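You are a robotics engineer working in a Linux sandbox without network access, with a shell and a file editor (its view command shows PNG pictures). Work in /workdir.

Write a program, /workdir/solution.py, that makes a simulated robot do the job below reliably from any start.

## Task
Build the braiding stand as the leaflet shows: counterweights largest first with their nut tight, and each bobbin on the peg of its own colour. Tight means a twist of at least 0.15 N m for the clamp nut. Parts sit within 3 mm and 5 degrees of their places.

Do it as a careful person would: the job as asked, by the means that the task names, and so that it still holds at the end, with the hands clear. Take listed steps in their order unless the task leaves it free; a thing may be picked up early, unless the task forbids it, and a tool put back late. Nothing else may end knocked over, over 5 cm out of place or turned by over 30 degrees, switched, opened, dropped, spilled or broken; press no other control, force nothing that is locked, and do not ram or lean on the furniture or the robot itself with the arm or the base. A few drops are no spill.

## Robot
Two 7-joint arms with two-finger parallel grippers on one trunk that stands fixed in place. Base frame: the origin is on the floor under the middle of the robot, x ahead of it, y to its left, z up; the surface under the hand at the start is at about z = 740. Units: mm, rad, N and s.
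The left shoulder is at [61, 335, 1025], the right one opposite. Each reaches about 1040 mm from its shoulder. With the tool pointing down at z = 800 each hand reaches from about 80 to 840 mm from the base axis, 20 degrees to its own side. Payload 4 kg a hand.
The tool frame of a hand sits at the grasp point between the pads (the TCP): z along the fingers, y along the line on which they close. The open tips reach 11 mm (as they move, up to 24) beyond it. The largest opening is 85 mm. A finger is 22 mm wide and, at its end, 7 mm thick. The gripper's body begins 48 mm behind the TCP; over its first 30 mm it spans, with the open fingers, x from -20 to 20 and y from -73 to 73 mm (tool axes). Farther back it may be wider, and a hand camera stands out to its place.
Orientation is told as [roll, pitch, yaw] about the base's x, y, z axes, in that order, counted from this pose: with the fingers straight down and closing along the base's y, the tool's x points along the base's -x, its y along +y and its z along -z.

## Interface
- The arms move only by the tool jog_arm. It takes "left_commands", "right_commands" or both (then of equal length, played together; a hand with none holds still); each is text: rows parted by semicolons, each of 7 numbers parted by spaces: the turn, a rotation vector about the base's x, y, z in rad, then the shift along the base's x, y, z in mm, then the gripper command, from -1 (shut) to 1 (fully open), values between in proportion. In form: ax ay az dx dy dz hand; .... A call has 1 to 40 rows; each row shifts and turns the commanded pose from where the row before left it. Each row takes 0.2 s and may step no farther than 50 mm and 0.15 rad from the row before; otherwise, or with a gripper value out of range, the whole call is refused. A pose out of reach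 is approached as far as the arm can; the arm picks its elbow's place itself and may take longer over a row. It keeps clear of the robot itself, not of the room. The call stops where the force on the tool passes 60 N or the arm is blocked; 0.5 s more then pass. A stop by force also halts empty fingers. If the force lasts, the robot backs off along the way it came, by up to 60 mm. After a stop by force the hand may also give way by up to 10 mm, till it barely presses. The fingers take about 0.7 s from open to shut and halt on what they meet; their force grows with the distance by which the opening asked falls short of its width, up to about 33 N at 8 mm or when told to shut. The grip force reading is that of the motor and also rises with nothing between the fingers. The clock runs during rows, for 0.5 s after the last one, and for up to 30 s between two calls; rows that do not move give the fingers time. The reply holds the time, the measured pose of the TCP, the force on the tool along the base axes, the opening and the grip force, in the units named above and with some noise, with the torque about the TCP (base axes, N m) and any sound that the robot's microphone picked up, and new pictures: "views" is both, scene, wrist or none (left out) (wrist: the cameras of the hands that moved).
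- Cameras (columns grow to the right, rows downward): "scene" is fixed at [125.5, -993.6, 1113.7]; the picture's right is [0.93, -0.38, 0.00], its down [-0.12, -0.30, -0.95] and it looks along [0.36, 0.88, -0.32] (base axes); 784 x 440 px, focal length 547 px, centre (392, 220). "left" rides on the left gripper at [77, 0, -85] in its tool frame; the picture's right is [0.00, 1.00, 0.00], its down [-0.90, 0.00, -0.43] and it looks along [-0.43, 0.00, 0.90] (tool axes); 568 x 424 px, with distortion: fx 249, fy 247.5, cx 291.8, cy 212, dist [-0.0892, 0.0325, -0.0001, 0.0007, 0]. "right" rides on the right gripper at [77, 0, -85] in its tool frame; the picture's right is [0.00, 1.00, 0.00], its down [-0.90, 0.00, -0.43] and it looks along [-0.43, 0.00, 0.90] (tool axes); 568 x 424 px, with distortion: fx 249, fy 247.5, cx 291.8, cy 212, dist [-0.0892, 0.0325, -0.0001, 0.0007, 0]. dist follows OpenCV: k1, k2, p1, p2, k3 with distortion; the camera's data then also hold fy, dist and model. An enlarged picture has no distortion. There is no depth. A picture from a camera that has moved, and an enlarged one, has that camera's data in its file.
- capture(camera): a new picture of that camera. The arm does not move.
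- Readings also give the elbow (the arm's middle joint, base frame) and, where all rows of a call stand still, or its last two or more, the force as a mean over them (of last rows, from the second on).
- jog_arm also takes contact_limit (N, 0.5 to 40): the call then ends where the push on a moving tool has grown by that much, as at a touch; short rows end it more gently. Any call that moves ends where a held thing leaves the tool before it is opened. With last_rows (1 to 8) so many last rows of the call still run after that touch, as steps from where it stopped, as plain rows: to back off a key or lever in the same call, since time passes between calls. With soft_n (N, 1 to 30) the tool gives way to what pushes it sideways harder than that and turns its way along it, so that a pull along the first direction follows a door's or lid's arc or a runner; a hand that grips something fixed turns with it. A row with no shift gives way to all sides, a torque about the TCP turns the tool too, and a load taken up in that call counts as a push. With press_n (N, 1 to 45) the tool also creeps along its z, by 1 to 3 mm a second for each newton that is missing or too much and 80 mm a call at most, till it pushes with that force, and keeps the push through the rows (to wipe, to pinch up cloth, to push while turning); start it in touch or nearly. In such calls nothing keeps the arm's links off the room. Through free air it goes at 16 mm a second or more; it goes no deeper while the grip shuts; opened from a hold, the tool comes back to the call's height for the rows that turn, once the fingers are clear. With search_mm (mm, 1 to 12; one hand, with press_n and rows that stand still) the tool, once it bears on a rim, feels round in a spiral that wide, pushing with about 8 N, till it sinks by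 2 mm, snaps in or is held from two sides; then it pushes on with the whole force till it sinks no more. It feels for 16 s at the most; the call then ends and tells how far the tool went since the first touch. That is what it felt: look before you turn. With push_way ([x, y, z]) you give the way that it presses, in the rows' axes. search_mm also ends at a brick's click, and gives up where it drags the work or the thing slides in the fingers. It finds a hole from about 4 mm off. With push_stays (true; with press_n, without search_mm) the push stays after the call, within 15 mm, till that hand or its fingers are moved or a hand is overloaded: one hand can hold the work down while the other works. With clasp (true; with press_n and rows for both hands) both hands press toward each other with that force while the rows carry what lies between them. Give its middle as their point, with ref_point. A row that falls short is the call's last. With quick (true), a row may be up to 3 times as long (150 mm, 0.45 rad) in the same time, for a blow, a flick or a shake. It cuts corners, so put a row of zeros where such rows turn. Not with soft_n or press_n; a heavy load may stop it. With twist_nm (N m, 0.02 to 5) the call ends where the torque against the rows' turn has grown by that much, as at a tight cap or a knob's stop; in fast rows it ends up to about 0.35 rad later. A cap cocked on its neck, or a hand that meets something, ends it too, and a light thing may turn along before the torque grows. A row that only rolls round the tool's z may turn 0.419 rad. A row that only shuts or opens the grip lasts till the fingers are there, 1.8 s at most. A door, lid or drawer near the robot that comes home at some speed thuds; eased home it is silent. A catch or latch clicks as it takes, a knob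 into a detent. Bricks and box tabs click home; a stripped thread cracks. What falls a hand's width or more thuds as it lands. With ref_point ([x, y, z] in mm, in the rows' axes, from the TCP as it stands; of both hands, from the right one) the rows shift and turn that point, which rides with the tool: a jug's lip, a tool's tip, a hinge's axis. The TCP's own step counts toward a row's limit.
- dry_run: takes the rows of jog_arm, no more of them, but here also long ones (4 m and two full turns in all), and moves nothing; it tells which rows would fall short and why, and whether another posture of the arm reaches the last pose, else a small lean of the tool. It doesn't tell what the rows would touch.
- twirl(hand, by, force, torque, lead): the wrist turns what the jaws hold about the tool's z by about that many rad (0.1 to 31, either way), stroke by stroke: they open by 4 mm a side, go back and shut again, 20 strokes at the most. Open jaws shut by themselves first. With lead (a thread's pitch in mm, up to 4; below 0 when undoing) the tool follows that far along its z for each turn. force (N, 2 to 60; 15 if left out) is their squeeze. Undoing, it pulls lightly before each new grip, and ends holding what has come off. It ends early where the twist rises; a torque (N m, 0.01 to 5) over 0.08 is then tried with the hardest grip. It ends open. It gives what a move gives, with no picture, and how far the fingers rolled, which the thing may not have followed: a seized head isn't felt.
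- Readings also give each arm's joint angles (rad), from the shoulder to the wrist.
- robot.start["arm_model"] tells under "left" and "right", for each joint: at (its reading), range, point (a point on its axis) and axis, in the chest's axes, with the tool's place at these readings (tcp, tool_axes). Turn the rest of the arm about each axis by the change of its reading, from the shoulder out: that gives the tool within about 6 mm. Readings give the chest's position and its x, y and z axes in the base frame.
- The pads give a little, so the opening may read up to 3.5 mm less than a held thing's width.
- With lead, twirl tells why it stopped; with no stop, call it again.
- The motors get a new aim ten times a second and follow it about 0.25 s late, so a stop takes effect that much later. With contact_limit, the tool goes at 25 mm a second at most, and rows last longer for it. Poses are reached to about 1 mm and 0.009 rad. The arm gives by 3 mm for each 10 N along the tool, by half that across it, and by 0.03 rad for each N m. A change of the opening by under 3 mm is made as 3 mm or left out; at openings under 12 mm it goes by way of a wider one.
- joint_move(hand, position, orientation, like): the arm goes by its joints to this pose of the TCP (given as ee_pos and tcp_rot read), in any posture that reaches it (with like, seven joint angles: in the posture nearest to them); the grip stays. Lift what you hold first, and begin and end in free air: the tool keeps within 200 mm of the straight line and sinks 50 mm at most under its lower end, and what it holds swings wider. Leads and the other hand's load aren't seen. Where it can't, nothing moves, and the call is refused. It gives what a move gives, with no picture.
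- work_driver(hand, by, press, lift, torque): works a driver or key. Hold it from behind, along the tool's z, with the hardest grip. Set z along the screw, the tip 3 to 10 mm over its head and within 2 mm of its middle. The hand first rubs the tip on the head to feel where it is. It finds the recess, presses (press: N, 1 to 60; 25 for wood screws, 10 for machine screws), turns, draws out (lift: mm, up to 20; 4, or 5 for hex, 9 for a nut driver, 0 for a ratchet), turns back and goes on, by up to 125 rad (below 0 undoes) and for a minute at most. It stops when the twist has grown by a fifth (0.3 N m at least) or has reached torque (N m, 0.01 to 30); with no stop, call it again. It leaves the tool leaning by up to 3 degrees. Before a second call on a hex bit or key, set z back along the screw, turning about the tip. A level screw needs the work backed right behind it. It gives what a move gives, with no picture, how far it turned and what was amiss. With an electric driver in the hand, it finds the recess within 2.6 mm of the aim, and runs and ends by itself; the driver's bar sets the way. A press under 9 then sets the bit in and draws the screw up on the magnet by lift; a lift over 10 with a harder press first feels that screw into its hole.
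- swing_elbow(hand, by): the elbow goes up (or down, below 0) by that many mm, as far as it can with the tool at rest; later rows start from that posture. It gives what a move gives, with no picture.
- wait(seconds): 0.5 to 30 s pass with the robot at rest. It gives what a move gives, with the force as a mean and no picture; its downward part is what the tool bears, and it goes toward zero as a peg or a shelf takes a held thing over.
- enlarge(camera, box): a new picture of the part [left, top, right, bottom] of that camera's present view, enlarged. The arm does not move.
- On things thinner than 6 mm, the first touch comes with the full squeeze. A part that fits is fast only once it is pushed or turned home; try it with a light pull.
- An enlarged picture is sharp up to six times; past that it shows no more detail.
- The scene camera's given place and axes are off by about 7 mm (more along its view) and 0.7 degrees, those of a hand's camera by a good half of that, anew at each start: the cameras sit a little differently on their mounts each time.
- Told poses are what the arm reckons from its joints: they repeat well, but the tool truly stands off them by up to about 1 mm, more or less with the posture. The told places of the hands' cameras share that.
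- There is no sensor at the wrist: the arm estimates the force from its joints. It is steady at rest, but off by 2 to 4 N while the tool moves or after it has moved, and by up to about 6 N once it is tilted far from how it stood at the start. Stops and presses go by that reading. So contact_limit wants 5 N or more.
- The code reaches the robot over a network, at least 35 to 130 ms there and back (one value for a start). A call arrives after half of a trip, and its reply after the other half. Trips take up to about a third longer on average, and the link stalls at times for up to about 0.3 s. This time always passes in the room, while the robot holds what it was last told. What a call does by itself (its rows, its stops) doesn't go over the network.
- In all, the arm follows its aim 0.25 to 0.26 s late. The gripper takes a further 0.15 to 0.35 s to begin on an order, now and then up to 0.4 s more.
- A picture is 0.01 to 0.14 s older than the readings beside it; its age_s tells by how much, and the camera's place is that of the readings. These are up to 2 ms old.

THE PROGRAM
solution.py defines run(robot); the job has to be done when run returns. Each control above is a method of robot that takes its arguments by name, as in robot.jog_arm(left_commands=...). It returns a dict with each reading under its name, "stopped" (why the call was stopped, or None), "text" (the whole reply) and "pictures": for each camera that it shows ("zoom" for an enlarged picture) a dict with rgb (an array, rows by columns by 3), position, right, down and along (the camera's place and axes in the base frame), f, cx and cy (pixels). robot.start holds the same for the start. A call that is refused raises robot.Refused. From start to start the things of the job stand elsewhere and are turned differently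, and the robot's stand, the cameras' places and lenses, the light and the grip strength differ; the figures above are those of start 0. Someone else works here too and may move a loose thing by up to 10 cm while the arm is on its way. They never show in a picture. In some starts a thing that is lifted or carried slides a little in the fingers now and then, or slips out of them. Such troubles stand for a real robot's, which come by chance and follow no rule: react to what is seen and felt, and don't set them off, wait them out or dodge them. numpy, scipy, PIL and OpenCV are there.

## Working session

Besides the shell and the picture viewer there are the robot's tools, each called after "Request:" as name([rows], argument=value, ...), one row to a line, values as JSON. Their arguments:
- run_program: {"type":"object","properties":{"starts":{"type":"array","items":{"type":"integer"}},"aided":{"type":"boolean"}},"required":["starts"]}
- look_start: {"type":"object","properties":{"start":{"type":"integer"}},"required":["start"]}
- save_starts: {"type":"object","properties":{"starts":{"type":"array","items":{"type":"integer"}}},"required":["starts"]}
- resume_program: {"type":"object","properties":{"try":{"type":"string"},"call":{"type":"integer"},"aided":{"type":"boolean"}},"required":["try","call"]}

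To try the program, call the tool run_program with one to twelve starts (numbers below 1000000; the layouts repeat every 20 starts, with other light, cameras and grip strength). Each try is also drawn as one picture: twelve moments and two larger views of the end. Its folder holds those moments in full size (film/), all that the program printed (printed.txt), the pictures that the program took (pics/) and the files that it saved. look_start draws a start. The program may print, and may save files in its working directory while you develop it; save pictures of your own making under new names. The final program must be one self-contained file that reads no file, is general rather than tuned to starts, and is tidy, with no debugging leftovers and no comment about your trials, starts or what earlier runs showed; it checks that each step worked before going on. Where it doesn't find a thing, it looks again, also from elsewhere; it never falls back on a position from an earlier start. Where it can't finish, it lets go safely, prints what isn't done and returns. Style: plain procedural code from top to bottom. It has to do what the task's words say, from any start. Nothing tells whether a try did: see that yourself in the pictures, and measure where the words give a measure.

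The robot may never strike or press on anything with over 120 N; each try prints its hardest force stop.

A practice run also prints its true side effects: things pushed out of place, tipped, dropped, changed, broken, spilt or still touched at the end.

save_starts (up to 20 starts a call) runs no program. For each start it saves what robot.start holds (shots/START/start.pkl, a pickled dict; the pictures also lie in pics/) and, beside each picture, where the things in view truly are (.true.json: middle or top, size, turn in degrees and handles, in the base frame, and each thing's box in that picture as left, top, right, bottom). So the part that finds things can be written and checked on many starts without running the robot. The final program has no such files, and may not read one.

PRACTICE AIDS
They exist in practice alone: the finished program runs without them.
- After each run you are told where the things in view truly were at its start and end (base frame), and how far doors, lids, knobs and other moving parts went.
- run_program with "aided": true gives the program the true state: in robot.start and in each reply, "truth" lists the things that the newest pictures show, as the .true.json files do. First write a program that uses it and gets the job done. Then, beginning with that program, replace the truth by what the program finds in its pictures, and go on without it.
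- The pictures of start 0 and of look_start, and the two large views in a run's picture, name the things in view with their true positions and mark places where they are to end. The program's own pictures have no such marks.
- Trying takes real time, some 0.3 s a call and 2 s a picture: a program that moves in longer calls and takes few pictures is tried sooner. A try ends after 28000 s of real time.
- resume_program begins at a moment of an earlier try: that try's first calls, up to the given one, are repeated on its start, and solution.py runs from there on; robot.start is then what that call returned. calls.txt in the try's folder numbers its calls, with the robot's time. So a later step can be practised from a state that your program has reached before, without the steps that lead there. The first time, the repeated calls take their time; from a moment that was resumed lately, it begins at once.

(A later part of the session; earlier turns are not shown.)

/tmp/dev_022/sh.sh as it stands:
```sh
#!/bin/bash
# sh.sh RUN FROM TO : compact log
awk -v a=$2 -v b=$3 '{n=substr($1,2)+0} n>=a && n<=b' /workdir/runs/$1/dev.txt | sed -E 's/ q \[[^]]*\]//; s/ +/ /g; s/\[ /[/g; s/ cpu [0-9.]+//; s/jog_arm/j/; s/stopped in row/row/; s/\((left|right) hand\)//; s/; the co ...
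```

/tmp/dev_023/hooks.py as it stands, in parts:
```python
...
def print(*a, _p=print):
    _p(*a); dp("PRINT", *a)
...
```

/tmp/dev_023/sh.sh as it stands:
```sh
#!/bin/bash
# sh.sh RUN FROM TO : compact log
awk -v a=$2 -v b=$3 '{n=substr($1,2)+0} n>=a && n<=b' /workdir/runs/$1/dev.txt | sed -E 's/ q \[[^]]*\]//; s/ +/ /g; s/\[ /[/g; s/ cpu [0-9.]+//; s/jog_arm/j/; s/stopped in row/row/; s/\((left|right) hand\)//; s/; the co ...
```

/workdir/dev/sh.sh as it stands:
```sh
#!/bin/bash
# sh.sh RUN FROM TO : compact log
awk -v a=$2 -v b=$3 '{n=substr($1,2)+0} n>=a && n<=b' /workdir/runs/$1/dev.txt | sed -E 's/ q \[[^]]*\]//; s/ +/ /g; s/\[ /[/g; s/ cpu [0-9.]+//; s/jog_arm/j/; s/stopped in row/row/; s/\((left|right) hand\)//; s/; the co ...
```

Request:
run_program(starts=[10,16,3,4,5,7], aided=true)

```text
start 10: the program ran to its end; ended at 1562 s after 632 calls; force stops 0; side effects: none; picture: runs/023_start10/film.png
truly, at the start (base frame, mm): round stand base middle [679.0, -16.0, 776.0], turned -84.0 degrees; largest counterweight middle [557.0, -536.0, 744.0], turned -52.0 degrees; large counterweight middle [467.0, -189.0, 744.0], turned -155.0 degrees; small counterweight middle [571.0, -437.0, 744.0], turned -39.0 degrees; smallest counterweight middle [512.0, -355.0, 744.0], turned -129.0 degrees; stand leg middle [712.0, -272.0, 835.0], turned -92.0 degrees; stand leg middle [710.0, -326.0, 835.0], turned -92.0 degrees; stand leg middle [708.0, -380.0, 835.0], turned -92.0 degrees; stand leg middle [707.0, -434.0, 835.0], turned -92.0 degrees; leg rail middle [586.0, -339.0, 747.0], turned -4.0 degrees; leg rail middle [639.0, -226.0, 747.0], turned -6.0 degrees; weighted bobbin middle [500.0, 298.0, 759.0], turned -121.0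 degrees; weighted bobbin middle [525.0, 234.0, 759.0], turned -110.0 degrees; weighted bobbin middle [479.0, 129.0, 759.0], turned -35.0 degrees; weighted bobbin middle [566.0, 294.0, 759.0], turned -87.0 degrees; weighted bobbin middle [687.0, 443.0, 759.0], turned -77.0 degrees
truly, at the end (base frame, mm): round stand base middle [679.0, -16.0, 776.0], turned -84.0 degrees; stand leg middle [650.0, -61.0, 840.0], turned -91.0 degrees; leg rail middle [683.0, -57.0, 856.0], turned -84.0 degrees; weighted bobbin middle [726.0, -102.0, 783.0], turned -171.0 degrees; weighted bobbin middle [765.0, 31.0, 783.0], turned -34.0 degrees; weighted bobbin middle [706.0, 78.0, 783.0], turned -21.0 degrees; weighted bobbin middle [632.0, 70.0, 783.0], turned 59.0 degrees; weighted bobbin middle [585.0, 12.0, 783.0], turned 85.0 degrees; weighted bobbin middle [593.0, -63.0, 783.0], turned -101.0 degrees; weighted bobbin middle [652.0, -110.0, 783.0], turned 61.0 degrees; ring top middle [679.0, -17.0, 928.0], turned -84.0 degrees; leg block middle [709.0, -353.0, 749.0], turned -92.0 degrees
large weight: the large weight has left the fingers
smallest weight: the smallest weight has left the fingers
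nut: the nut has left the fingers
yellow bobbin: the bobbin has left the fingers
teal bobbin: the bobbin has left the fingers
teal bobbin: the bobbin has left the fingers
red bobbin: the bobbin has left the fingers
blue bobbin: the bobbin has left the fingers
green bobbin: the bobbin has left the fingers
The braiding stand is built.

start 16: the program ran to its end; ended at 2270 s after 859 calls; force stops 0; side effects: none; picture: runs/023_start16/film.png
truly, at the start (base frame, mm): round stand base middle [615.0, 85.0, 776.0], turned -178.0 degrees; largest counterweight middle [544.0, -272.0, 744.0], turned 18.0 degrees; large counterweight middle [409.0, -116.0, 744.0], turned 110.0 degrees; small counterweight middle [617.0, -343.0, 744.0], turned -99.0 degrees; smallest counterweight middle [601.0, -94.0, 744.0], turned -106.0 degrees; stand leg middle [743.0, -139.0, 835.0], turned -107.0 degrees; stand leg middle [727.0, -191.0, 835.0], turned -107.0 degrees; stand leg middle [712.0, -243.0, 835.0], turned -107.0 degrees; stand leg middle [697.0, -294.0, 835.0], turned -107.0 degrees; leg rail middle [453.0, -304.0, 747.0], turned -30.0 degrees; leg rail middle [531.0, -158.0, 747.0], turned 9.0 degrees; weighted bobbin middle [770.0, 291.0, 759.0], turned 105.0 degrees; weighted bobbin middle [450.0, 130.0, 759.0], turned -92.0 degrees; weighted bobbin middle [387.0, 316.0, 759.0], turned 119.0 degrees; weighted bobbin middle [437.0, 456.0, 759.0], turned 44.0 degrees; weighted bobbin middle [548.0, 551.0, 759.0], turned -92.0 degrees
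truly, at the end (base frame, mm): round stand base middle [615.0, 85.0, 776.0], turned -178.0 degrees; largest counterweight middle [615.0, 85.0, 768.0], turned 20.0 degrees; large counterweight middle [615.0, 85.0, 777.0], turned 73.0 degrees; small counterweight middle [615.0, 85.0, 786.0], turned -97.0 degrees; smallest counterweight middle [616.0, 85.0, 795.0], turned -121.0 degrees; stand leg middle [656.0, 119.0, 840.0], turned -114.0 degrees; stand leg middle [572.0, 117.0, 840.0], turned -104.0 degrees; stand leg middle [574.0, 51.0, 840.0], turned -109.0 degrees; stand leg middle [658.0, 53.0, 840.0], turned -98.0 degrees; leg rail middle [573.0, 84.0, 856.0], turned 2.0 degrees; leg rail middle [657.0, 86.0, 856.0], turned -179.0 degrees; weighted bobbin middle [666.0, 275.0, 780.0], turned 85.0 degrees; weighted bobbin middle [581.0, -7.0, 783.0], turned -103.0 degrees; weighted bobbin middle [656.0, -5.0, 783.0], turned -17.0 degrees; weighted bobbin middle [707.0, 51.0, 783.0], turned 50.0 degrees; weighted bobbin middle [548.0, 551.0, 759.0], turned -92.0 degrees
large weight: the large weight has left the fingers
small weight: the small weight has left the fingers
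smallest weight: the smallest weight has left the fingers
nut: the nut has left the fingers
teal bobbin: the bobbin has left the fingers
red bobbin: the bobbin has left the fingers
red bobbin: the red bobbin is not where it seemed to be
red bobbin: the red bobbin is not where it seemed to be
red bobbin: the red bobbin is not where it seemed to be
red bobbin: the red bobbin is not where it seemed to be
red bobbin: the red bobbin is not where it seemed to be
red bobbin: the red bobbin is not where it seemed to be
red bobbin: the red bobbin is not where it seemed to be
Not done: red bobbin, orange bobbin, blue bobbin, pink bobbin, green bobbin, top

start 3: the program ran to its end; ended at 452 s after 183 calls; force stops 0; side effects: none; picture: runs/023_start3/film.png
truly, at the start (base frame, mm): round stand base middle [524.0, -96.0, 776.0], turned -91.0 degrees; largest counterweight middle [541.0, -505.0, 744.0], turned -178.0 degrees; large counterweight middle [351.0, -450.0, 744.0], turned 156.0 degrees; small counterweight middle [409.0, -280.0, 744.0], turned -20.0 degrees; smallest counterweight middle [423.0, -396.0, 744.0], turned 54.0 degrees; stand leg middle [639.0, -290.0, 835.0], turned -72.0 degrees; stand leg middle [656.0, -341.0, 835.0], turned -72.0 degrees; stand leg middle [672.0, -392.0, 835.0], turned -72.0 degrees; stand leg middle [689.0, -444.0, 835.0], turned -72.0 degrees; leg rail middle [422.0, -546.0, 747.0], turned -99.0 degrees; leg rail middle [521.0, -349.0, 747.0], turned 94.0 degrees; weighted bobbin middle [699.0, -13.0, 759.0], turned 4.0 degrees; weighted bobbin middle [370.0, 341.0, 759.0], turned -1.0 degrees; weighted bobbin middle [320.0, 208.0, 759.0], turned -148.0 degrees; weighted bobbin middle [538.0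, 183.0, 759.0], turned 33.0 degrees; weighted bobbin middle [452.0, 96.0, 759.0], turned -63.0 degrees
truly, at the end (base frame, mm): round stand base middle [524.0, -95.0, 776.0], turned -91.0 degrees; largest counterweight middle [524.0, -95.0, 768.0], turned 150.0 degrees; large counterweight middle [476.0, -103.0, 768.0], turned 166.0 degrees; small counterweight middle [409.0, -280.0, 744.0], turned -20.0 degrees; smallest counterweight middle [423.0, -396.0, 744.0], turned 54.0 degrees; stand leg middle [639.0, -290.0, 835.0], turned -72.0 degrees; stand leg middle [656.0, -341.0, 835.0], turned -72.0 degrees; stand leg middle [672.0, -392.0, 835.0], turned -72.0 degrees; stand leg middle [689.0, -444.0, 835.0], turned -72.0 degrees; leg rail middle [422.0, -546.0, 747.0], turned -99.0 degrees; leg rail middle [521.0, -349.0, 747.0], turned 94.0 degrees; weighted bobbin middle [699.0, -13.0, 759.0], turned 4.0 degrees; weighted bobbin middle [370.0, 341.0, 759.0], turned -1.0 degrees; weighted bobbin middle [320.0, 208.0, 759.0], turned -148.0 degrees; weighted bobbin middle [538.0, 183.0, 759.0], turned 33.0 degrees; weighted bobbin middle [452.0, 96.0, 759.0], turned -63.0 degrees
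largest weight: the largest weight has left the fingers
large weight: the large weight has left the fingers
large weight: the fingers shut to 0.0 mm on the large weight
large weight: no hand can bring the large weight to its place
large weight: no hand can bring the large weight to its place
large weight: no hand can bring the large weight to its place
large weight: no hand can bring the large weight to its place
large weight: no hand can bring the large weight to its place
large weight: no hand can bring the large weight to its place
large weight: no hand can bring the large weight to its place
large weight: no hand can bring the large weight to its place
large weight: no hand can bring the large weight to its place
large weight: no hand can bring the large weight to its place
large weight: no hand can bring the large weight to its place
large weight: no hand can bring the large weight to its place
Not done: large weight, small weight, smallest weight, nut, leg 1, leg 2, leg 3, leg 4, rail 1, rail 2, purple bobbin, yellow bobbin, teal bobbin, red bobbin, orange bobbin, blue bobbin, pink bobbin, green bobbin, top

start 4: the program ran to its end; ended at 1824 s after 938 calls; force stops 0; side effects: none; picture: runs/023_start4/film.png
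truly, at the start (base frame, mm): round stand base middle [498.0, -55.0, 776.0], turned 176.0 degrees; largest counterweight middle [399.0, -350.0, 744.0], turned 170.0 degrees; large counterweight middle [419.0, -505.0, 744.0], turned 75.0 degrees; small counterweight middle [403.0, -260.0, 744.0], turned 85.0 degrees; smallest counterweight middle [356.0, -443.0, 744.0], turned 88.0 degrees; stand leg middle [695.0, -131.0, 835.0], turned -88.0 degrees; stand leg middle [697.0, -185.0, 835.0], turned -88.0 degrees; stand leg middle [698.0, -239.0, 835.0], turned -88.0 degrees; stand leg middle [700.0, -293.0, 835.0], turned -88.0 degrees; leg rail middle [522.0, -479.0, 747.0], turned -63.0 degrees; leg rail middle [589.0, -296.0, 747.0], turned -170.0 degrees; weighted bobbin middle [439.0, 168.0, 759.0], turned 142.0 degrees; weighted bobbin middle [466.0, 294.0, 759.0], turned 7.0 degrees; weighted bobbin middle [480.0, 477.0, 759.0], turned 96.0 degrees; weighted bobbin middle [604.0, 423.0, 759.0], turned -64.0 degrees; weighted bobbin middle [508.0, 129.0, 759.0], turned 19.0 degrees
truly, at the end (base frame, mm): round stand base middle [498.0, -55.0, 776.0], turned 176.0 degrees; largest counterweight middle [498.0, -55.0, 768.0], turned 164.0 degrees; large counterweight middle [498.0, -55.0, 777.0], turned 75.0 degrees; small counterweight middle [498.0, -55.0, 786.0], turned 85.0 degrees; smallest counterweight middle [498.0, -55.0, 795.0], turned 89.0 degrees; stand leg middle [458.0, -19.0, 840.0], turned -88.0 degrees; stand leg middle [537.0, -91.0, 840.0], turned -78.0 degrees; stand leg middle [454.0, -85.0, 840.0], turned -87.0 degrees; stand leg middle [542.0, -25.0, 840.0], turned -89.0 degrees; leg rail middle [456.0, -53.0, 856.0], turned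 -4.0 degrees; leg rail middle [540.0, -58.0, 856.0], turned 176.0 degrees; weighted bobbin middle [439.0, 168.0, 759.0], turned 142.0 degrees; weighted bobbin middle [466.0, 294.0, 759.0], turned 7.0 degrees; weighted bobbin middle [169.0, -69.0, 63.0], turned 50.0 degrees; weighted bobbin middle [586.0, -99.0, 783.0], turned -59.0 degrees; weighted bobbin middle [508.0, 129.0, 759.0], turned 19.0 degrees
largest weight: the largest weight has left the fingers
nut: the nut has left the fingers
yellow bobbin: the bobbin has left the fingers
yellow bobbin: the yellow bobbin is not in sight
yellow bobbin: the yellow bobbin is not in sight
yellow bobbin: the yellow bobbin is not in sight
yellow bobbin: the yellow bobbin is not in sight
yellow bobbin: the yellow bobbin is not in sight
yellow bobbin: the yellow bobbin is not in sight
yellow bobbin: the yellow bobbin is not in sight
yellow bobbin: the yellow bobbin is not in sight
yellow bobbin: the yellow bobbin is not in sight
Not done: yellow bobbin, teal bobbin, red bobbin, orange bobbin, blue bobbin, pink bobbin, green bobbin, top

start 5: the program ran to its end; ended at 2649 s after 1197 calls; force stops 0; side effects: none; picture: runs/023_start5/film.png
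truly, at the start (base frame, mm): round stand base middle [483.0, -4.0, 776.0], turned -167.0 degrees; largest counterweight middle [319.0, -274.0, 744.0], turned -121.0 degrees; large counterweight middle [470.0, -287.0, 744.0], turned -58.0 degrees; small counterweight middle [356.0, -421.0, 744.0], turned -175.0 degrees; smallest counterweight middle [385.0, -520.0, 744.0], turned 24.0 degrees; stand leg middle [562.0, -207.0, 835.0], turned -94.0 degrees; stand leg middle [558.0, -260.0, 835.0], turned -94.0 degrees; stand leg middle [554.0, -314.0, 835.0], turned -94.0 degrees; stand leg middle [550.0, -368.0, 835.0], turned -94.0 degrees; leg rail middle [489.0, -474.0, 747.0], turned -137.0 degrees; leg rail middle [348.0, -194.0, 747.0], turned -99.0 degrees; weighted bobbin middle [346.0, 339.0, 759.0], turned -72.0 degrees; weighted bobbin middle [391.0, 504.0, 759.0], turned 146.0 degrees; weighted bobbin middle [403.0, 410.0, 759.0], turned 47.0 degrees; weighted bobbin middle [308.0, 457.0, 759.0], turned -131.0 degrees; weighted bobbin middle [257.0, 184.0, 759.0], turned -178.0 degrees
truly, at the end (base frame, mm): round stand base middle [483.0, -4.0, 776.0], turned -167.0 degrees; largest counterweight middle [483.0, -4.0, 768.0], turned -127.0 degrees; large counterweight middle [483.0, -4.0, 777.0], turned -34.0 degrees; small counterweight middle [483.0, -4.0, 786.0], turned -178.0 degrees; smallest counterweight middle [483.0, -4.0, 795.0], turned 24.0 degrees; stand leg middle [531.0, -27.0, 840.0], turned -96.0 degrees; stand leg middle [449.0, -45.0, 840.0], turned -96.0 degrees; stand leg middle [516.0, 38.0, 840.0], turned -96.0 degrees; stand leg middle [435.0, 19.0, 840.0], turned -97.0 degrees; leg rail middle [524.0, 6.0, 856.0], turned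 -168.0 degrees; leg rail middle [442.0, -13.0, 856.0], turned -168.0 degrees; weighted bobbin middle [403.0, -60.0, 783.0], turned 138.0 degrees; weighted bobbin middle [466.0, -101.0, 783.0], turned 88.0 degrees; weighted bobbin middle [539.0, -84.0, 783.0], turned 127.0 degrees; weighted bobbin middle [579.0, -21.0, 783.0], turned -128.0 degrees; weighted bobbin middle [257.0, 184.0, 759.0], turned -178.0 degrees
largest weight: the largest weight has left the fingers
large weight: the large weight has left the fingers
smallest weight: the smallest weight has left the fingers
red bobbin: the bobbin has left the fingers
blue bobbin: the bobbin has left the fingers
pink bobbin: the bobbin has left the fingers
pink bobbin: the pink bobbin is not where it seemed to be
pink bobbin: the pink bobbin is not where it seemed to be
pink bobbin: the pink bobbin is not where it seemed to be
Not done: pink bobbin, green bobbin, top

start 7: the program ran to its end; ended at 1847 s after 676 calls; force stops 0; side effects: none; picture: runs/023_start7/film.png
truly, at the start (base frame, mm): round stand base middle [496.0, -86.0, 776.0], turned -90.0 degrees; largest counterweight middle [484.0, -447.0, 744.0], turned 146.0 degrees; large counterweight middle [318.0, -425.0, 744.0], turned -12.0 degrees; small counterweight middle [327.0, -236.0, 744.0], turned 46.0 degrees; smallest counterweight middle [331.0, -334.0, 744.0], turned -96.0 degrees; stand leg middle [634.0, -299.0, 835.0], turned -94.0 degrees; stand leg middle [631.0, -353.0, 835.0], turned -94.0 degrees; stand leg middle [627.0, -407.0, 835.0], turned -94.0 degrees; stand leg middle [624.0, -461.0, 835.0], turned -94.0 degrees; leg rail middle [478.0, -544.0, 747.0], turned 51.0 degrees; leg rail middle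 [437.0, -301.0, 747.0], turned 66.0 degrees; weighted bobbin middle [354.0, 122.0, 759.0], turned 134.0 degrees; weighted bobbin middle [323.0, 35.0, 759.0], turned -87.0 degrees; weighted bobbin middle [326.0, 191.0, 759.0], turned 141.0 degrees; weighted bobbin middle [382.0, 293.0, 759.0], turned 3.0 degrees; weighted bobbin middle [388.0, 371.0, 759.0], turned -154.0 degrees
truly, at the end (base frame, mm): round stand base middle [496.0, -86.0, 776.0], turned -90.0 degrees; largest counterweight middle [496.0, -86.0, 768.0], turned 145.0 degrees; large counterweight middle [496.0, -86.0, 777.0], turned -12.0 degrees; small counterweight middle [496.0, -86.0, 786.0], turned 53.0 degrees; smallest counterweight middle [496.0, -86.0, 795.0], turned -97.0 degrees; stand leg middle [529.0, -44.0, 840.0], turned -94.0 degrees; stand leg middle [528.0, -128.0, 840.0], turned -95.0 degrees; stand leg middle [463.0, -44.0, 840.0], turned -94.0 degrees; stand leg middle [462.0, -128.0, 840.0], turned -94.0 degrees; leg rail middle [496.0, -128.0, 856.0], turned 90.0 degrees; leg rail middle [496.0, -44.0, 856.0], turned 89.0 degrees; weighted bobbin middle [354.0, 122.0, 759.0], turned 134.0 degrees; weighted bobbin middle [323.0, 35.0, 759.0], turned -87.0 degrees; weighted bobbin middle [326.0, 191.0, 759.0], turned 141.0 degrees; weighted bobbin middle [445.0, 159.0, 780.0], turned 11.0 degrees; weighted bobbin middle [388.0, 371.0, 759.0], turned -154.0 degrees
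small weight: the small weight has left the fingers
nut: the fingers shut to 0.0 mm on the nut
purple bobbin: the bobbin has left the fingers
purple bobbin: the purple bobbin is not where it seemed to be
purple bobbin: the purple bobbin is not where it seemed to be
purple bobbin: the purple bobbin is not where it seemed to be
purple bobbin: the purple bobbin is not where it seemed to be
purple bobbin: the purple bobbin is not where it seemed to be
purple bobbin: the purple bobbin is not where it seemed to be
purple bobbin: the purple bobbin is not where it seemed to be
purple bobbin: the purple bobbin is not where it seemed to be
purple bobbin: the purple bobbin is not where it seemed to be
Not done: purple bobbin, yellow bobbin, teal bobbin, red bobbin, orange bobbin, blue bobbin, pink bobbin, green bobbin, top
```

```bash
cd /workdir; for r in 023_start7:purple 023_start16:red 023_start5:pink; do run=${r%:*}; n=$(grep "DROP INJECTED ${r#*:}" runs/$run/dev.txt | cut -c2-4); echo == $run $n; dev/sh.sh $run $n $((n+48)) 190 | grep -v -E "\] j . |look at|route|base True|text:" | head -24; done
```

```text
== 023_start7 280
[280] DROP INJECTED purple bobbin 7 of 17
[281] PRINT purple bobbin: the bobbin has left the fingers
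[286] fit bobbin foot [534.2 3.9 764.4] d [-0.1 0.4 -0. ] rot [-0. -0.1 -0. ] edge 0.20
[286] seated purple bobbin False
[286] ==== STEP purple bobbin
[289] stray []
[292] plan purple bobbin left -14 [-4.2 0. 49.1] [446.2 170.2 789.1 65. -14. ] [534.6 8.3 813.5 259.6 -14. ] cost 61
[295] fit bobbin foot [451.8 171.9 740. ] d [0.7 -1.7 0. ] rot [0. 0. 0.] edge 0.54
[295] stray []
[298] stray []
[301] plan purple bobbin left -14 [-4.2 0. 49.1] [434.1 144.6 789.1 20. -14. ] [534.6 8.3 813.5 259.6 -14. ] cost 64
[304] fit bobbin foot [445.2 159.3 740. ] d [11.3 10. 0. ] rot [-0. 0. -0.] edge 0.48
[304] stray []
[307] stray []
[310] plan purple bobbin left -14 [-4.2 0. 49.1] [432.1 146.6 789.1 20. -14. ] [534.6 8.3 813.5 259.6 -14. ] cost 64
[313] fit bobbin foot [443.4 158.8 740. ] d [10.6 7.6 0. ] rot [-0. -0. 0.] edge 0.46
[313] stray []
[313] plan purple bobbin left -14 [-4.2 0. 49.1] [442.4 165.9 789.1 30. -14. ] [534.6 8.3 813.5 259.6 -14. ] cost 60
[316] fit bobbin foot [459.4 166.6 740. ] d [10.8 -7.9 0. ] rot [0. 0. -0.] edge 0.50
[316] stray []
[319] stray []
[322] plan purple bobbin left -14 [-4.2 0. 49.1] [432.1 146.6 789.1 20. -14. ] [534.6 8.3 813.5 259.6 -14. ] cost 64
[325] fit bobbin foot [443.2 158.5 740. ] d [10.4 7.3 -0. ] rot [0. -0. -0.] edge 0.47
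[325] stray []
== 023_start16 451
[451] DROP INJECTED red bobbin 6 of 31
[452] PRINT red bobbin: the bobbin has left the fingers
[457] fit bobbin foot [528.4 40.6 764.2] d [-4. 2.2 0. ] rot [0.1 0. 0. ] edge 0.21
[457] seated red bobbin False
[457] ==== STEP red bobbin
[460] stray []
[463] plan red bobbin left -14 [-4.2 0. 49.1] [682.4 262.6 789.1 125. -14. ] [522. 43.8 813.3 11.9 -14. ] cost 49
[466] fit bobbin foot [669.8 266.4 740. ] d [6.1 8.1 -0. ] rot [0. -0. -0.] edge 0.37
[466] stray []
[469] stray []
[472] plan red bobbin left -14 [-4.2 0. 49.1] [671.4 260.1 789.1 110. -14. ] [522. 43.8 813.3 11.9 -14. ] cost 48
[475] fit bobbin foot [666.7 274.2 740. ] d [10.7 -0.4 -0. ] rot [-0. 0. 0.] edge 0.49
[475] stray []
[478] stray []
[481] plan red bobbin left -14 [-4.2 0. 49.1] [673.4 260.1 789.1 110. -14. ] [522. 43.8 813.3 11.9 -14. ] cost 48
[484] fit bobbin foot [667. 273.6 740. ] d [10.8 1.4 -0. ] rot [0. 0. -0.] edge 0.52
[484] stray []
[487] stray []
[490] plan red bobbin left -14 [-4.2 0. 49.1] [671.4 260.1 789.1 110. -14. ] [522. 43.8 813.3 11.9 -14. ] cost 48
[493] fit bobbin foot [666.3 274.1 740. ] d [10.8 -0. -0. ] rot [0. 0. -0.] edge 0.43
[493] stray []
[496] stray []
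[499] plan red bobbin left -14 [-4.2 0. 49.1] [671.4 258.1 789.1 110. -14. ] [522. 43.8 813.3 11.9 -14. ] cost 48
== 023_start5 456
[456] DROP INJECTED pink bobbin 7 of 17
[457] PRINT pink bobbin: the bobbin has left the fingers
[462] fit bobbin foot [501.5 93.9 764. ] d [-0.9 -2.2 0. ] rot [0. 0. -0.] edge 0.15
[462] seated pink bobbin False
[462] ==== STEP pink bobbin
[465] stray []
[468] stray []
[471] stray []
[476] stray []
[481] stray []
[486] stray []
[491] stray []
[496] plan pink bobbin left 0 [0. 0. 47.1] [486. 326. 787.1 200. 0. ] [499.6 92.4 811.1 252.6 0. ] cost 54
[501] fit bobbin foot [484.1 316.6 740. ] d [4.9 8.2 0. ] rot [0. 0. 0.] edge 0.33
[501] stray []
[504] stray []
```

```bash
cd /workdir; n=$(grep "DROP INJECTED large w" runs/023_start3/dev.txt | cut -c2-3); dev/sh.sh 023_start3 $n $((n+60)) 190 | grep -v -E "look at|route|base True|text:" | head -48; grep -h FALLEN runs/023_start*/dev.txt | grep -v "score -" | sed -E 's/ +/ /g; s/ cpu [0-9.]+//' | cut -c1-150 | head -60
```

```text
[90] j r 21 [509.6 -104.5 861.1] F [-0.1 -0.9 1.4] gap 60.0 
[90] DROP INJECTED large weight 18 of 22
[91] PRINT large weight: the large weight has left the fingers
[93] j r 5 [508.8 -104.8 911.4] F [0.6 0.4 -0.4] gap 51.6 
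[95] j r 2 [514.3 -94.8 878. ] F [2.4 -2.5 1.1] gap 51.6 
[96] fit large weight foot [526.8 -98.4 772.8] d [-3.2 2.4 -0. ] rot [-0. -0. 0.] edge 0.36
[96] seated large weight False
[96] ==== STEP large weight
[98] j r 12 [510.3 -100.7 966.8] F [1.8 -0.7 1.8] gap 85.2 
[99] stray [[481.0, -118.0, 755.0]]
[101] j r 4 [469.5 -94.7 879.3] F [0.6 0. 1.1] gap 85.2 
[102] stray [[481.0, -117.0, 755.0]]
[104] j r 6 [432.4 -23.7 824.8] F [-1.6 -2. -0.7] gap 85.2 
[105] FALLEN large weight mid [483.1 -122. 771.4] yaw -73 lean 11 score 0.97 TRUE d [-0.1 1. -3.4] large counterweight tilt 0
[105] plan large weight right 48.694640332077505 [20. 0. 22.1] [489.9 -144. 784.7 287.2 60. ] [384.7 52.8 762.1 140. 48.7] cost 178 RELAY
[107] j r 32 [490.1 -143.7 849.8] F [1.4 0. 0.9] gap 85.2 
[110] j r 2 [490.5 -143.9 836.4] F [2.8 0.3 1.3] gap 58.4 
[111] j r 11 {'cl': 10} [489.9 -144.6 785. ] F [3.5 0.5 3.2] gap 58.4 
[112] PRINT large weight: the fingers shut to 0.0 mm on the large weight
[114] j r 5 [487.9 -143.2 836.9] F [3.4 0.8 -0.5] gap 50.8 
[116] j r 4 [519.6 -183.1 821.3] F [2.1 0.8 1.4] gap 50.8 
[117] fit large weight foot [521.9 -97.3 772.9] d [2.8 -2.4 0. ] rot [0. 0. -0.] edge 0.39
[117] seated large weight False
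[117] ==== STEP large weight
[119] j r 6 [482.6 -125.3 966.9] F [1.2 -0.3 0.4] gap 85.2 
[120] stray [[476.0, -106.0, 755.0]]
[122] j r 2 [475.5 -131.4 879.6] F [1. 0. 1.9] gap 85.2 
[123] stray [[476.0, -107.0, 755.0]]
[125] j r 6 [472.6 -212.3 824.8] F [1.6 0.9 1. ] gap 85.2 
[126] FALLEN large weight mid [475.4 -101.7 771.9] yaw 98 lean 11 score 0.98 TRUE d [0.6 -1.3 -3.9] large counterweight tilt 0
[126] PRINT large weight: no hand can bring the large weight to its place
[128] j r 5 [472.8 -212.8 874.9] F [1.2 0.8 -0.2] gap 85.2 
[130] j r 2 [520.6 -180.9 821.9] F [0.1 1. 1. ] gap 85.2 
[131] fit large weight foot [521.5 -97.4 773.1] d [2.8 -2.4 -0. ] rot [0. 0. 0.] edge 0.37
[131] seated large weight False
[131] ==== STEP large weight
[131] PRINT large weight: no hand can bring the large weight to its place
[133] j r 5 [520.7 -181.2 872. ] F [3.2 0.7 0.6] gap 85.2 
[135] j r 2 [519.8 -182.2 821.5] F [1.8 1.3 2.4] gap 85.2 
[136] fit large weight foot [521.9 -97.3 773.2] d [2.8 -2.4 0. ] rot [0. 0. 0.] edge 0.39
[136] seated large weight False
[136] ==== STEP large weight
[136] PRINT large weight: no hand can bring the large weight to its place
[138] j r 5 [520. -182.1 871.9] F [2.3 0.6 -0.8] gap 85.2 
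[140] j r 2 [520.6 -182.4 821.5] F [1.4 1. 1.6] gap 85.2 
[141] fit large weight foot [521.8 -97.7 773.1] d [2.9 -2.3 -0. ] rot [-0. 0. 0.] edge 0.36
[141] seated large weight False
[141] ==== STEP large weight
[344 t924] FALLEN bobbin mid [475.4 -59.6 758.3] yaw 84 lean 90 score 0.70 TRUE d [ 0.6 0.6 -0.3] weighted bobbin tilt 90
[450 t1177] FALLEN bobbin mid [626. 182.8 758.2] yaw 184 lean 90 score 0.78 TRUE d [ 0. 0.2 -0.2] weighted bobbin tilt 90
[581 t1461] FALLEN bobbin mid [615.2 310.5 758.2] yaw 153 lean 90 score 0.78 TRUE d [-0.2 0.5 -0.2] weighted bobbin tilt 90
[68 t183] FALLEN large weight mid [585.5 47.3 775.6] yaw -171 lean 18 score 0.92 TRUE d [ 0.5 0.7 -2.6] large counterweight tilt 13
[128 t294] FALLEN small weight mid [573.9 30.7 772. ] yaw -67 lean 15 score 0.94 TRUE d [-0.9 1.3 -4. ] small counterweight tilt 0
[48 t133] FALLEN largest weight mid [ 514.6 -190.7 768.5] yaw -65 lean 9 score 0.96 TRUE d [-0.6 0.7 -0.5] largest counterweight tilt 0
[105 t225] FALLEN large weight mid [ 483.1 -122. 771.4] yaw -73 lean 11 score 0.97 TRUE d [-0.1 1. -3.4] large counterweight tilt 0
[126 t261] FALLEN large weight mid [ 475.4 -101.7 771.9] yaw 98 lean 11 score 0.98 TRUE d [ 0.6 -1.3 -3.9] large counterweight tilt 0
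[48 t139] FALLEN largest weight mid [457.9 -69.2 772.3] yaw -30 lean 10 score 0.98 TRUE d [ 0.1 -0.8 -4.3] largest counterweight tilt 0
```

```bash
cd /workdir; n=$(grep "DROP INJECTED yellow" runs/023_start4/dev.txt | cut -c2-4); dev/sh.sh 023_start4 $((n-12)) $((n+12)) 190 | grep -v -E "look at|base True" | head -24; grep -o "edge [0-9.]* " runs/023_start4/dev.txt | head -1; python3 - <<'E'
import glob,re
for f in sorted(glob.glob('/workdir/runs/023_start*/dev.txt')):
    L=open(f).read().split('\n')
    for i,l in enumerate(L):
        if 'DROP INJ' in l and 'bobbin' in l:
            p=[m for m in L[i-3:i] if 'jog_arm' in m][-1]; pl=[m for m in L[:i] if ' plan ' in m][-1]
            nx=[m for m in L[i:] if 'FALLEN' in m or ' plan ' in m][:1]
            print(f[14:25],l.split('INJECTED')[1],'pick',re.findall(r'\[[^]]*\]',pl)[2],'drop',re.findall(r'\[[^]]*\]',p)[1],'->',re.sub(' +',' ',nx[0])[10:90] if nx else '')
E
```

```text
[296] j r 6 [589.1 -99.9 841.4] F [-1. -0.9 0.9] gap 43.2 
[296] fit bobbin foot [585.7 -99.3 764.3] d [-0.1 0.2 -0. ] rot [-0.1 -0.3 -0. ] edge 0.93
[296] seated purple bobbin True
[296] ==== STEP yellow bobbin
[296] plan yellow bobbin left 0 [0. 0. 27.1] [482. 476. 767.1 215. 0. ] [420. -260. 767.1 215. 0. ] cost 22 RELAY
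[298] j r 10 [489.9 -500.3 1085.5] F [-0.4 0.4 0.3] gap 43.2 
[300] j l 6 [481.9 475.9 832.1] F [-1. -0.5 0.5] gap 50.4 
[301] fit bobbin foot [480.1 478.8 740. ] d [-2.2 0.5 -0. ] rot [0. -0. 0.] edge 0.90
[303] j l 9 {'cl': 10} [480.5 479.2 766.6] F [-0.6 -0.5 -0.4] gap 50.4 
[304] fit bobbin foot [480. 479.3 740. ] d [-0.2 -0.4 -0. ] rot [-0. -0. 5.1] edge 0.94
[304] fit bobbin foot [479.3 478.9 738.9] d [0.8 -0. -1.1] rot [-0. -0.1 -0. ] edge 0.96
[305] j l 6 [480. 479.2 813.9] F [-1.5 -1.2 -1.4] gap 36.0 
[305] route 4 [864.6 864.6 864.6 814.6]
[307] j l 30 [339.3 -127.1 864.8] F [-0.5 0.6 -0.2] gap 52.0 
[307] text: heard: thud
[307] DROP INJECTED yellow bobbin 27 of 42
[308] text: heard: thud
[308] PRINT yellow bobbin: the bobbin has left the fingers
[310] j l 5 [339.9 -126.5 914.7] F [-0.1 -0.2 -1.3] gap 43.2 
[312] j l 14 [489.7 499.7 1085.6] F [0.7 2.1 0.6] gap 43.2 
[314] j r 9 [508.3 -174.5 892.8] F [-1.7 1.4 0.5] gap 43.2 
[315] fit bobbin foot [532.1 -147.5 764.3] d [-2.2 1.6 -0. ] rot [-0. -0. 0.] edge 0.09
[315] seated yellow bobbin False
[315] ==== STEP yellow bobbin
edge 320.0 
023_start10  yellow bobbin 2 of 49 pick [472.3 117.  788.  235.   46. ] drop [471.7 117.1 907.4] ->  plan yellow bobbin left 46 [13.5 0. 48. ] [502. 153.5 788. 90. 46. ] [764.2 44.
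023_start10  teal bobbin 13 of 44 pick [521.8 218.4 785.1 255.   60. ] drop [ 489.4   71.7 1121.2] ->  FALLEN bobbin mid [475.4 -59.6 758.3] yaw 84 lean 90 score 0.70 cpu 1.9 TRUE d 
023_start10  red bobbin 6 of 29 pick [499.7 296.4 768.9 265.   39. ] drop [508.7 133.5 865.8] -> ] FALLEN bobbin mid [626. 182.8 758.2] yaw 184 lean 90 score 0.78 cpu 1.8 TRUE d
023_start10  blue bobbin 6 of 31 pick [609.6 409.8 767.8 200.    4. ] drop [560.3 307.7 854.8] -> ] plan blue bobbin left 0 [ 0. 0. 27.1] [572. 350. 767.1 145. 0. ] [592.5 -63.5 
023_start10  green bobbin 8 of 19 pick [684.7 443.5 769.1 245.  -14. ] drop [637.9 253.7 855.6] -> ] FALLEN bobbin mid [615.2 310.5 758.2] yaw 153 lean 90 score 0.78 cpu 1.7 TRUE 
023_start16  teal bobbin 5 of 23 pick [450.3 129.6 767.8 125.   -4. ] drop [425.6  85.4 853. ] -> ] plan teal bobbin left -8 [-0.9 0. 28.4] [437.5 119.2 768.4 55. -8. ] [580.5 -7
023_start16  red bobbin 6 of 31 pick [769.  288.6 769.1  55.  -14. ] drop [633.  268.6 856.2] -> ] plan red bobbin left -14 [-4.2 0. 49.1] [682.4 262.6 789.1 125. -14. ] [522. 4
023_start4/  yellow bobbin 27 of 42 pick [482.  476.  767.1 215.    0. ] drop [ 339.3 -127.1  864.8] -> 
023_start5/  red bobbin 6 of 27 pick [347.4 341.  769.1 145.  -14. ] drop [342.  196.1 854.7] -> ] plan red bobbin left -14 [-1.7 0. 29.1] [329. 204.6 769.1 125. -14. ] [401.1 -
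023_start5/  blue bobbin 6 of 10 pick [305.5 251.3 769.1 155.  -14. ] drop [415.1  93.9 850.5] -> ] plan blue bobbin left 0 [ 0. 0. 37.1] [404. 128. 777.1 130. 0. ] [426.4 76. 80
023_start5/  pink bobbin 7 of 17 pick [479.7 410.3 767.8 130.    4. ] drop [491.  250.2 854.1] -> ] plan pink bobbin left 0 [ 0. 0. 47.1] [486. 326. 787.1 200. 0. ] [499.6 92.4 8
023_start7/  purple bobbin 7 of 17 pick [383.3 295.1 769.1 220.  -14. ] drop [463.  126.2 856.1] ->  plan purple bobbin left -14 [-4.2 0. 49.1] [446.2 170.2 789.1 65. -14. ] [534.6
```

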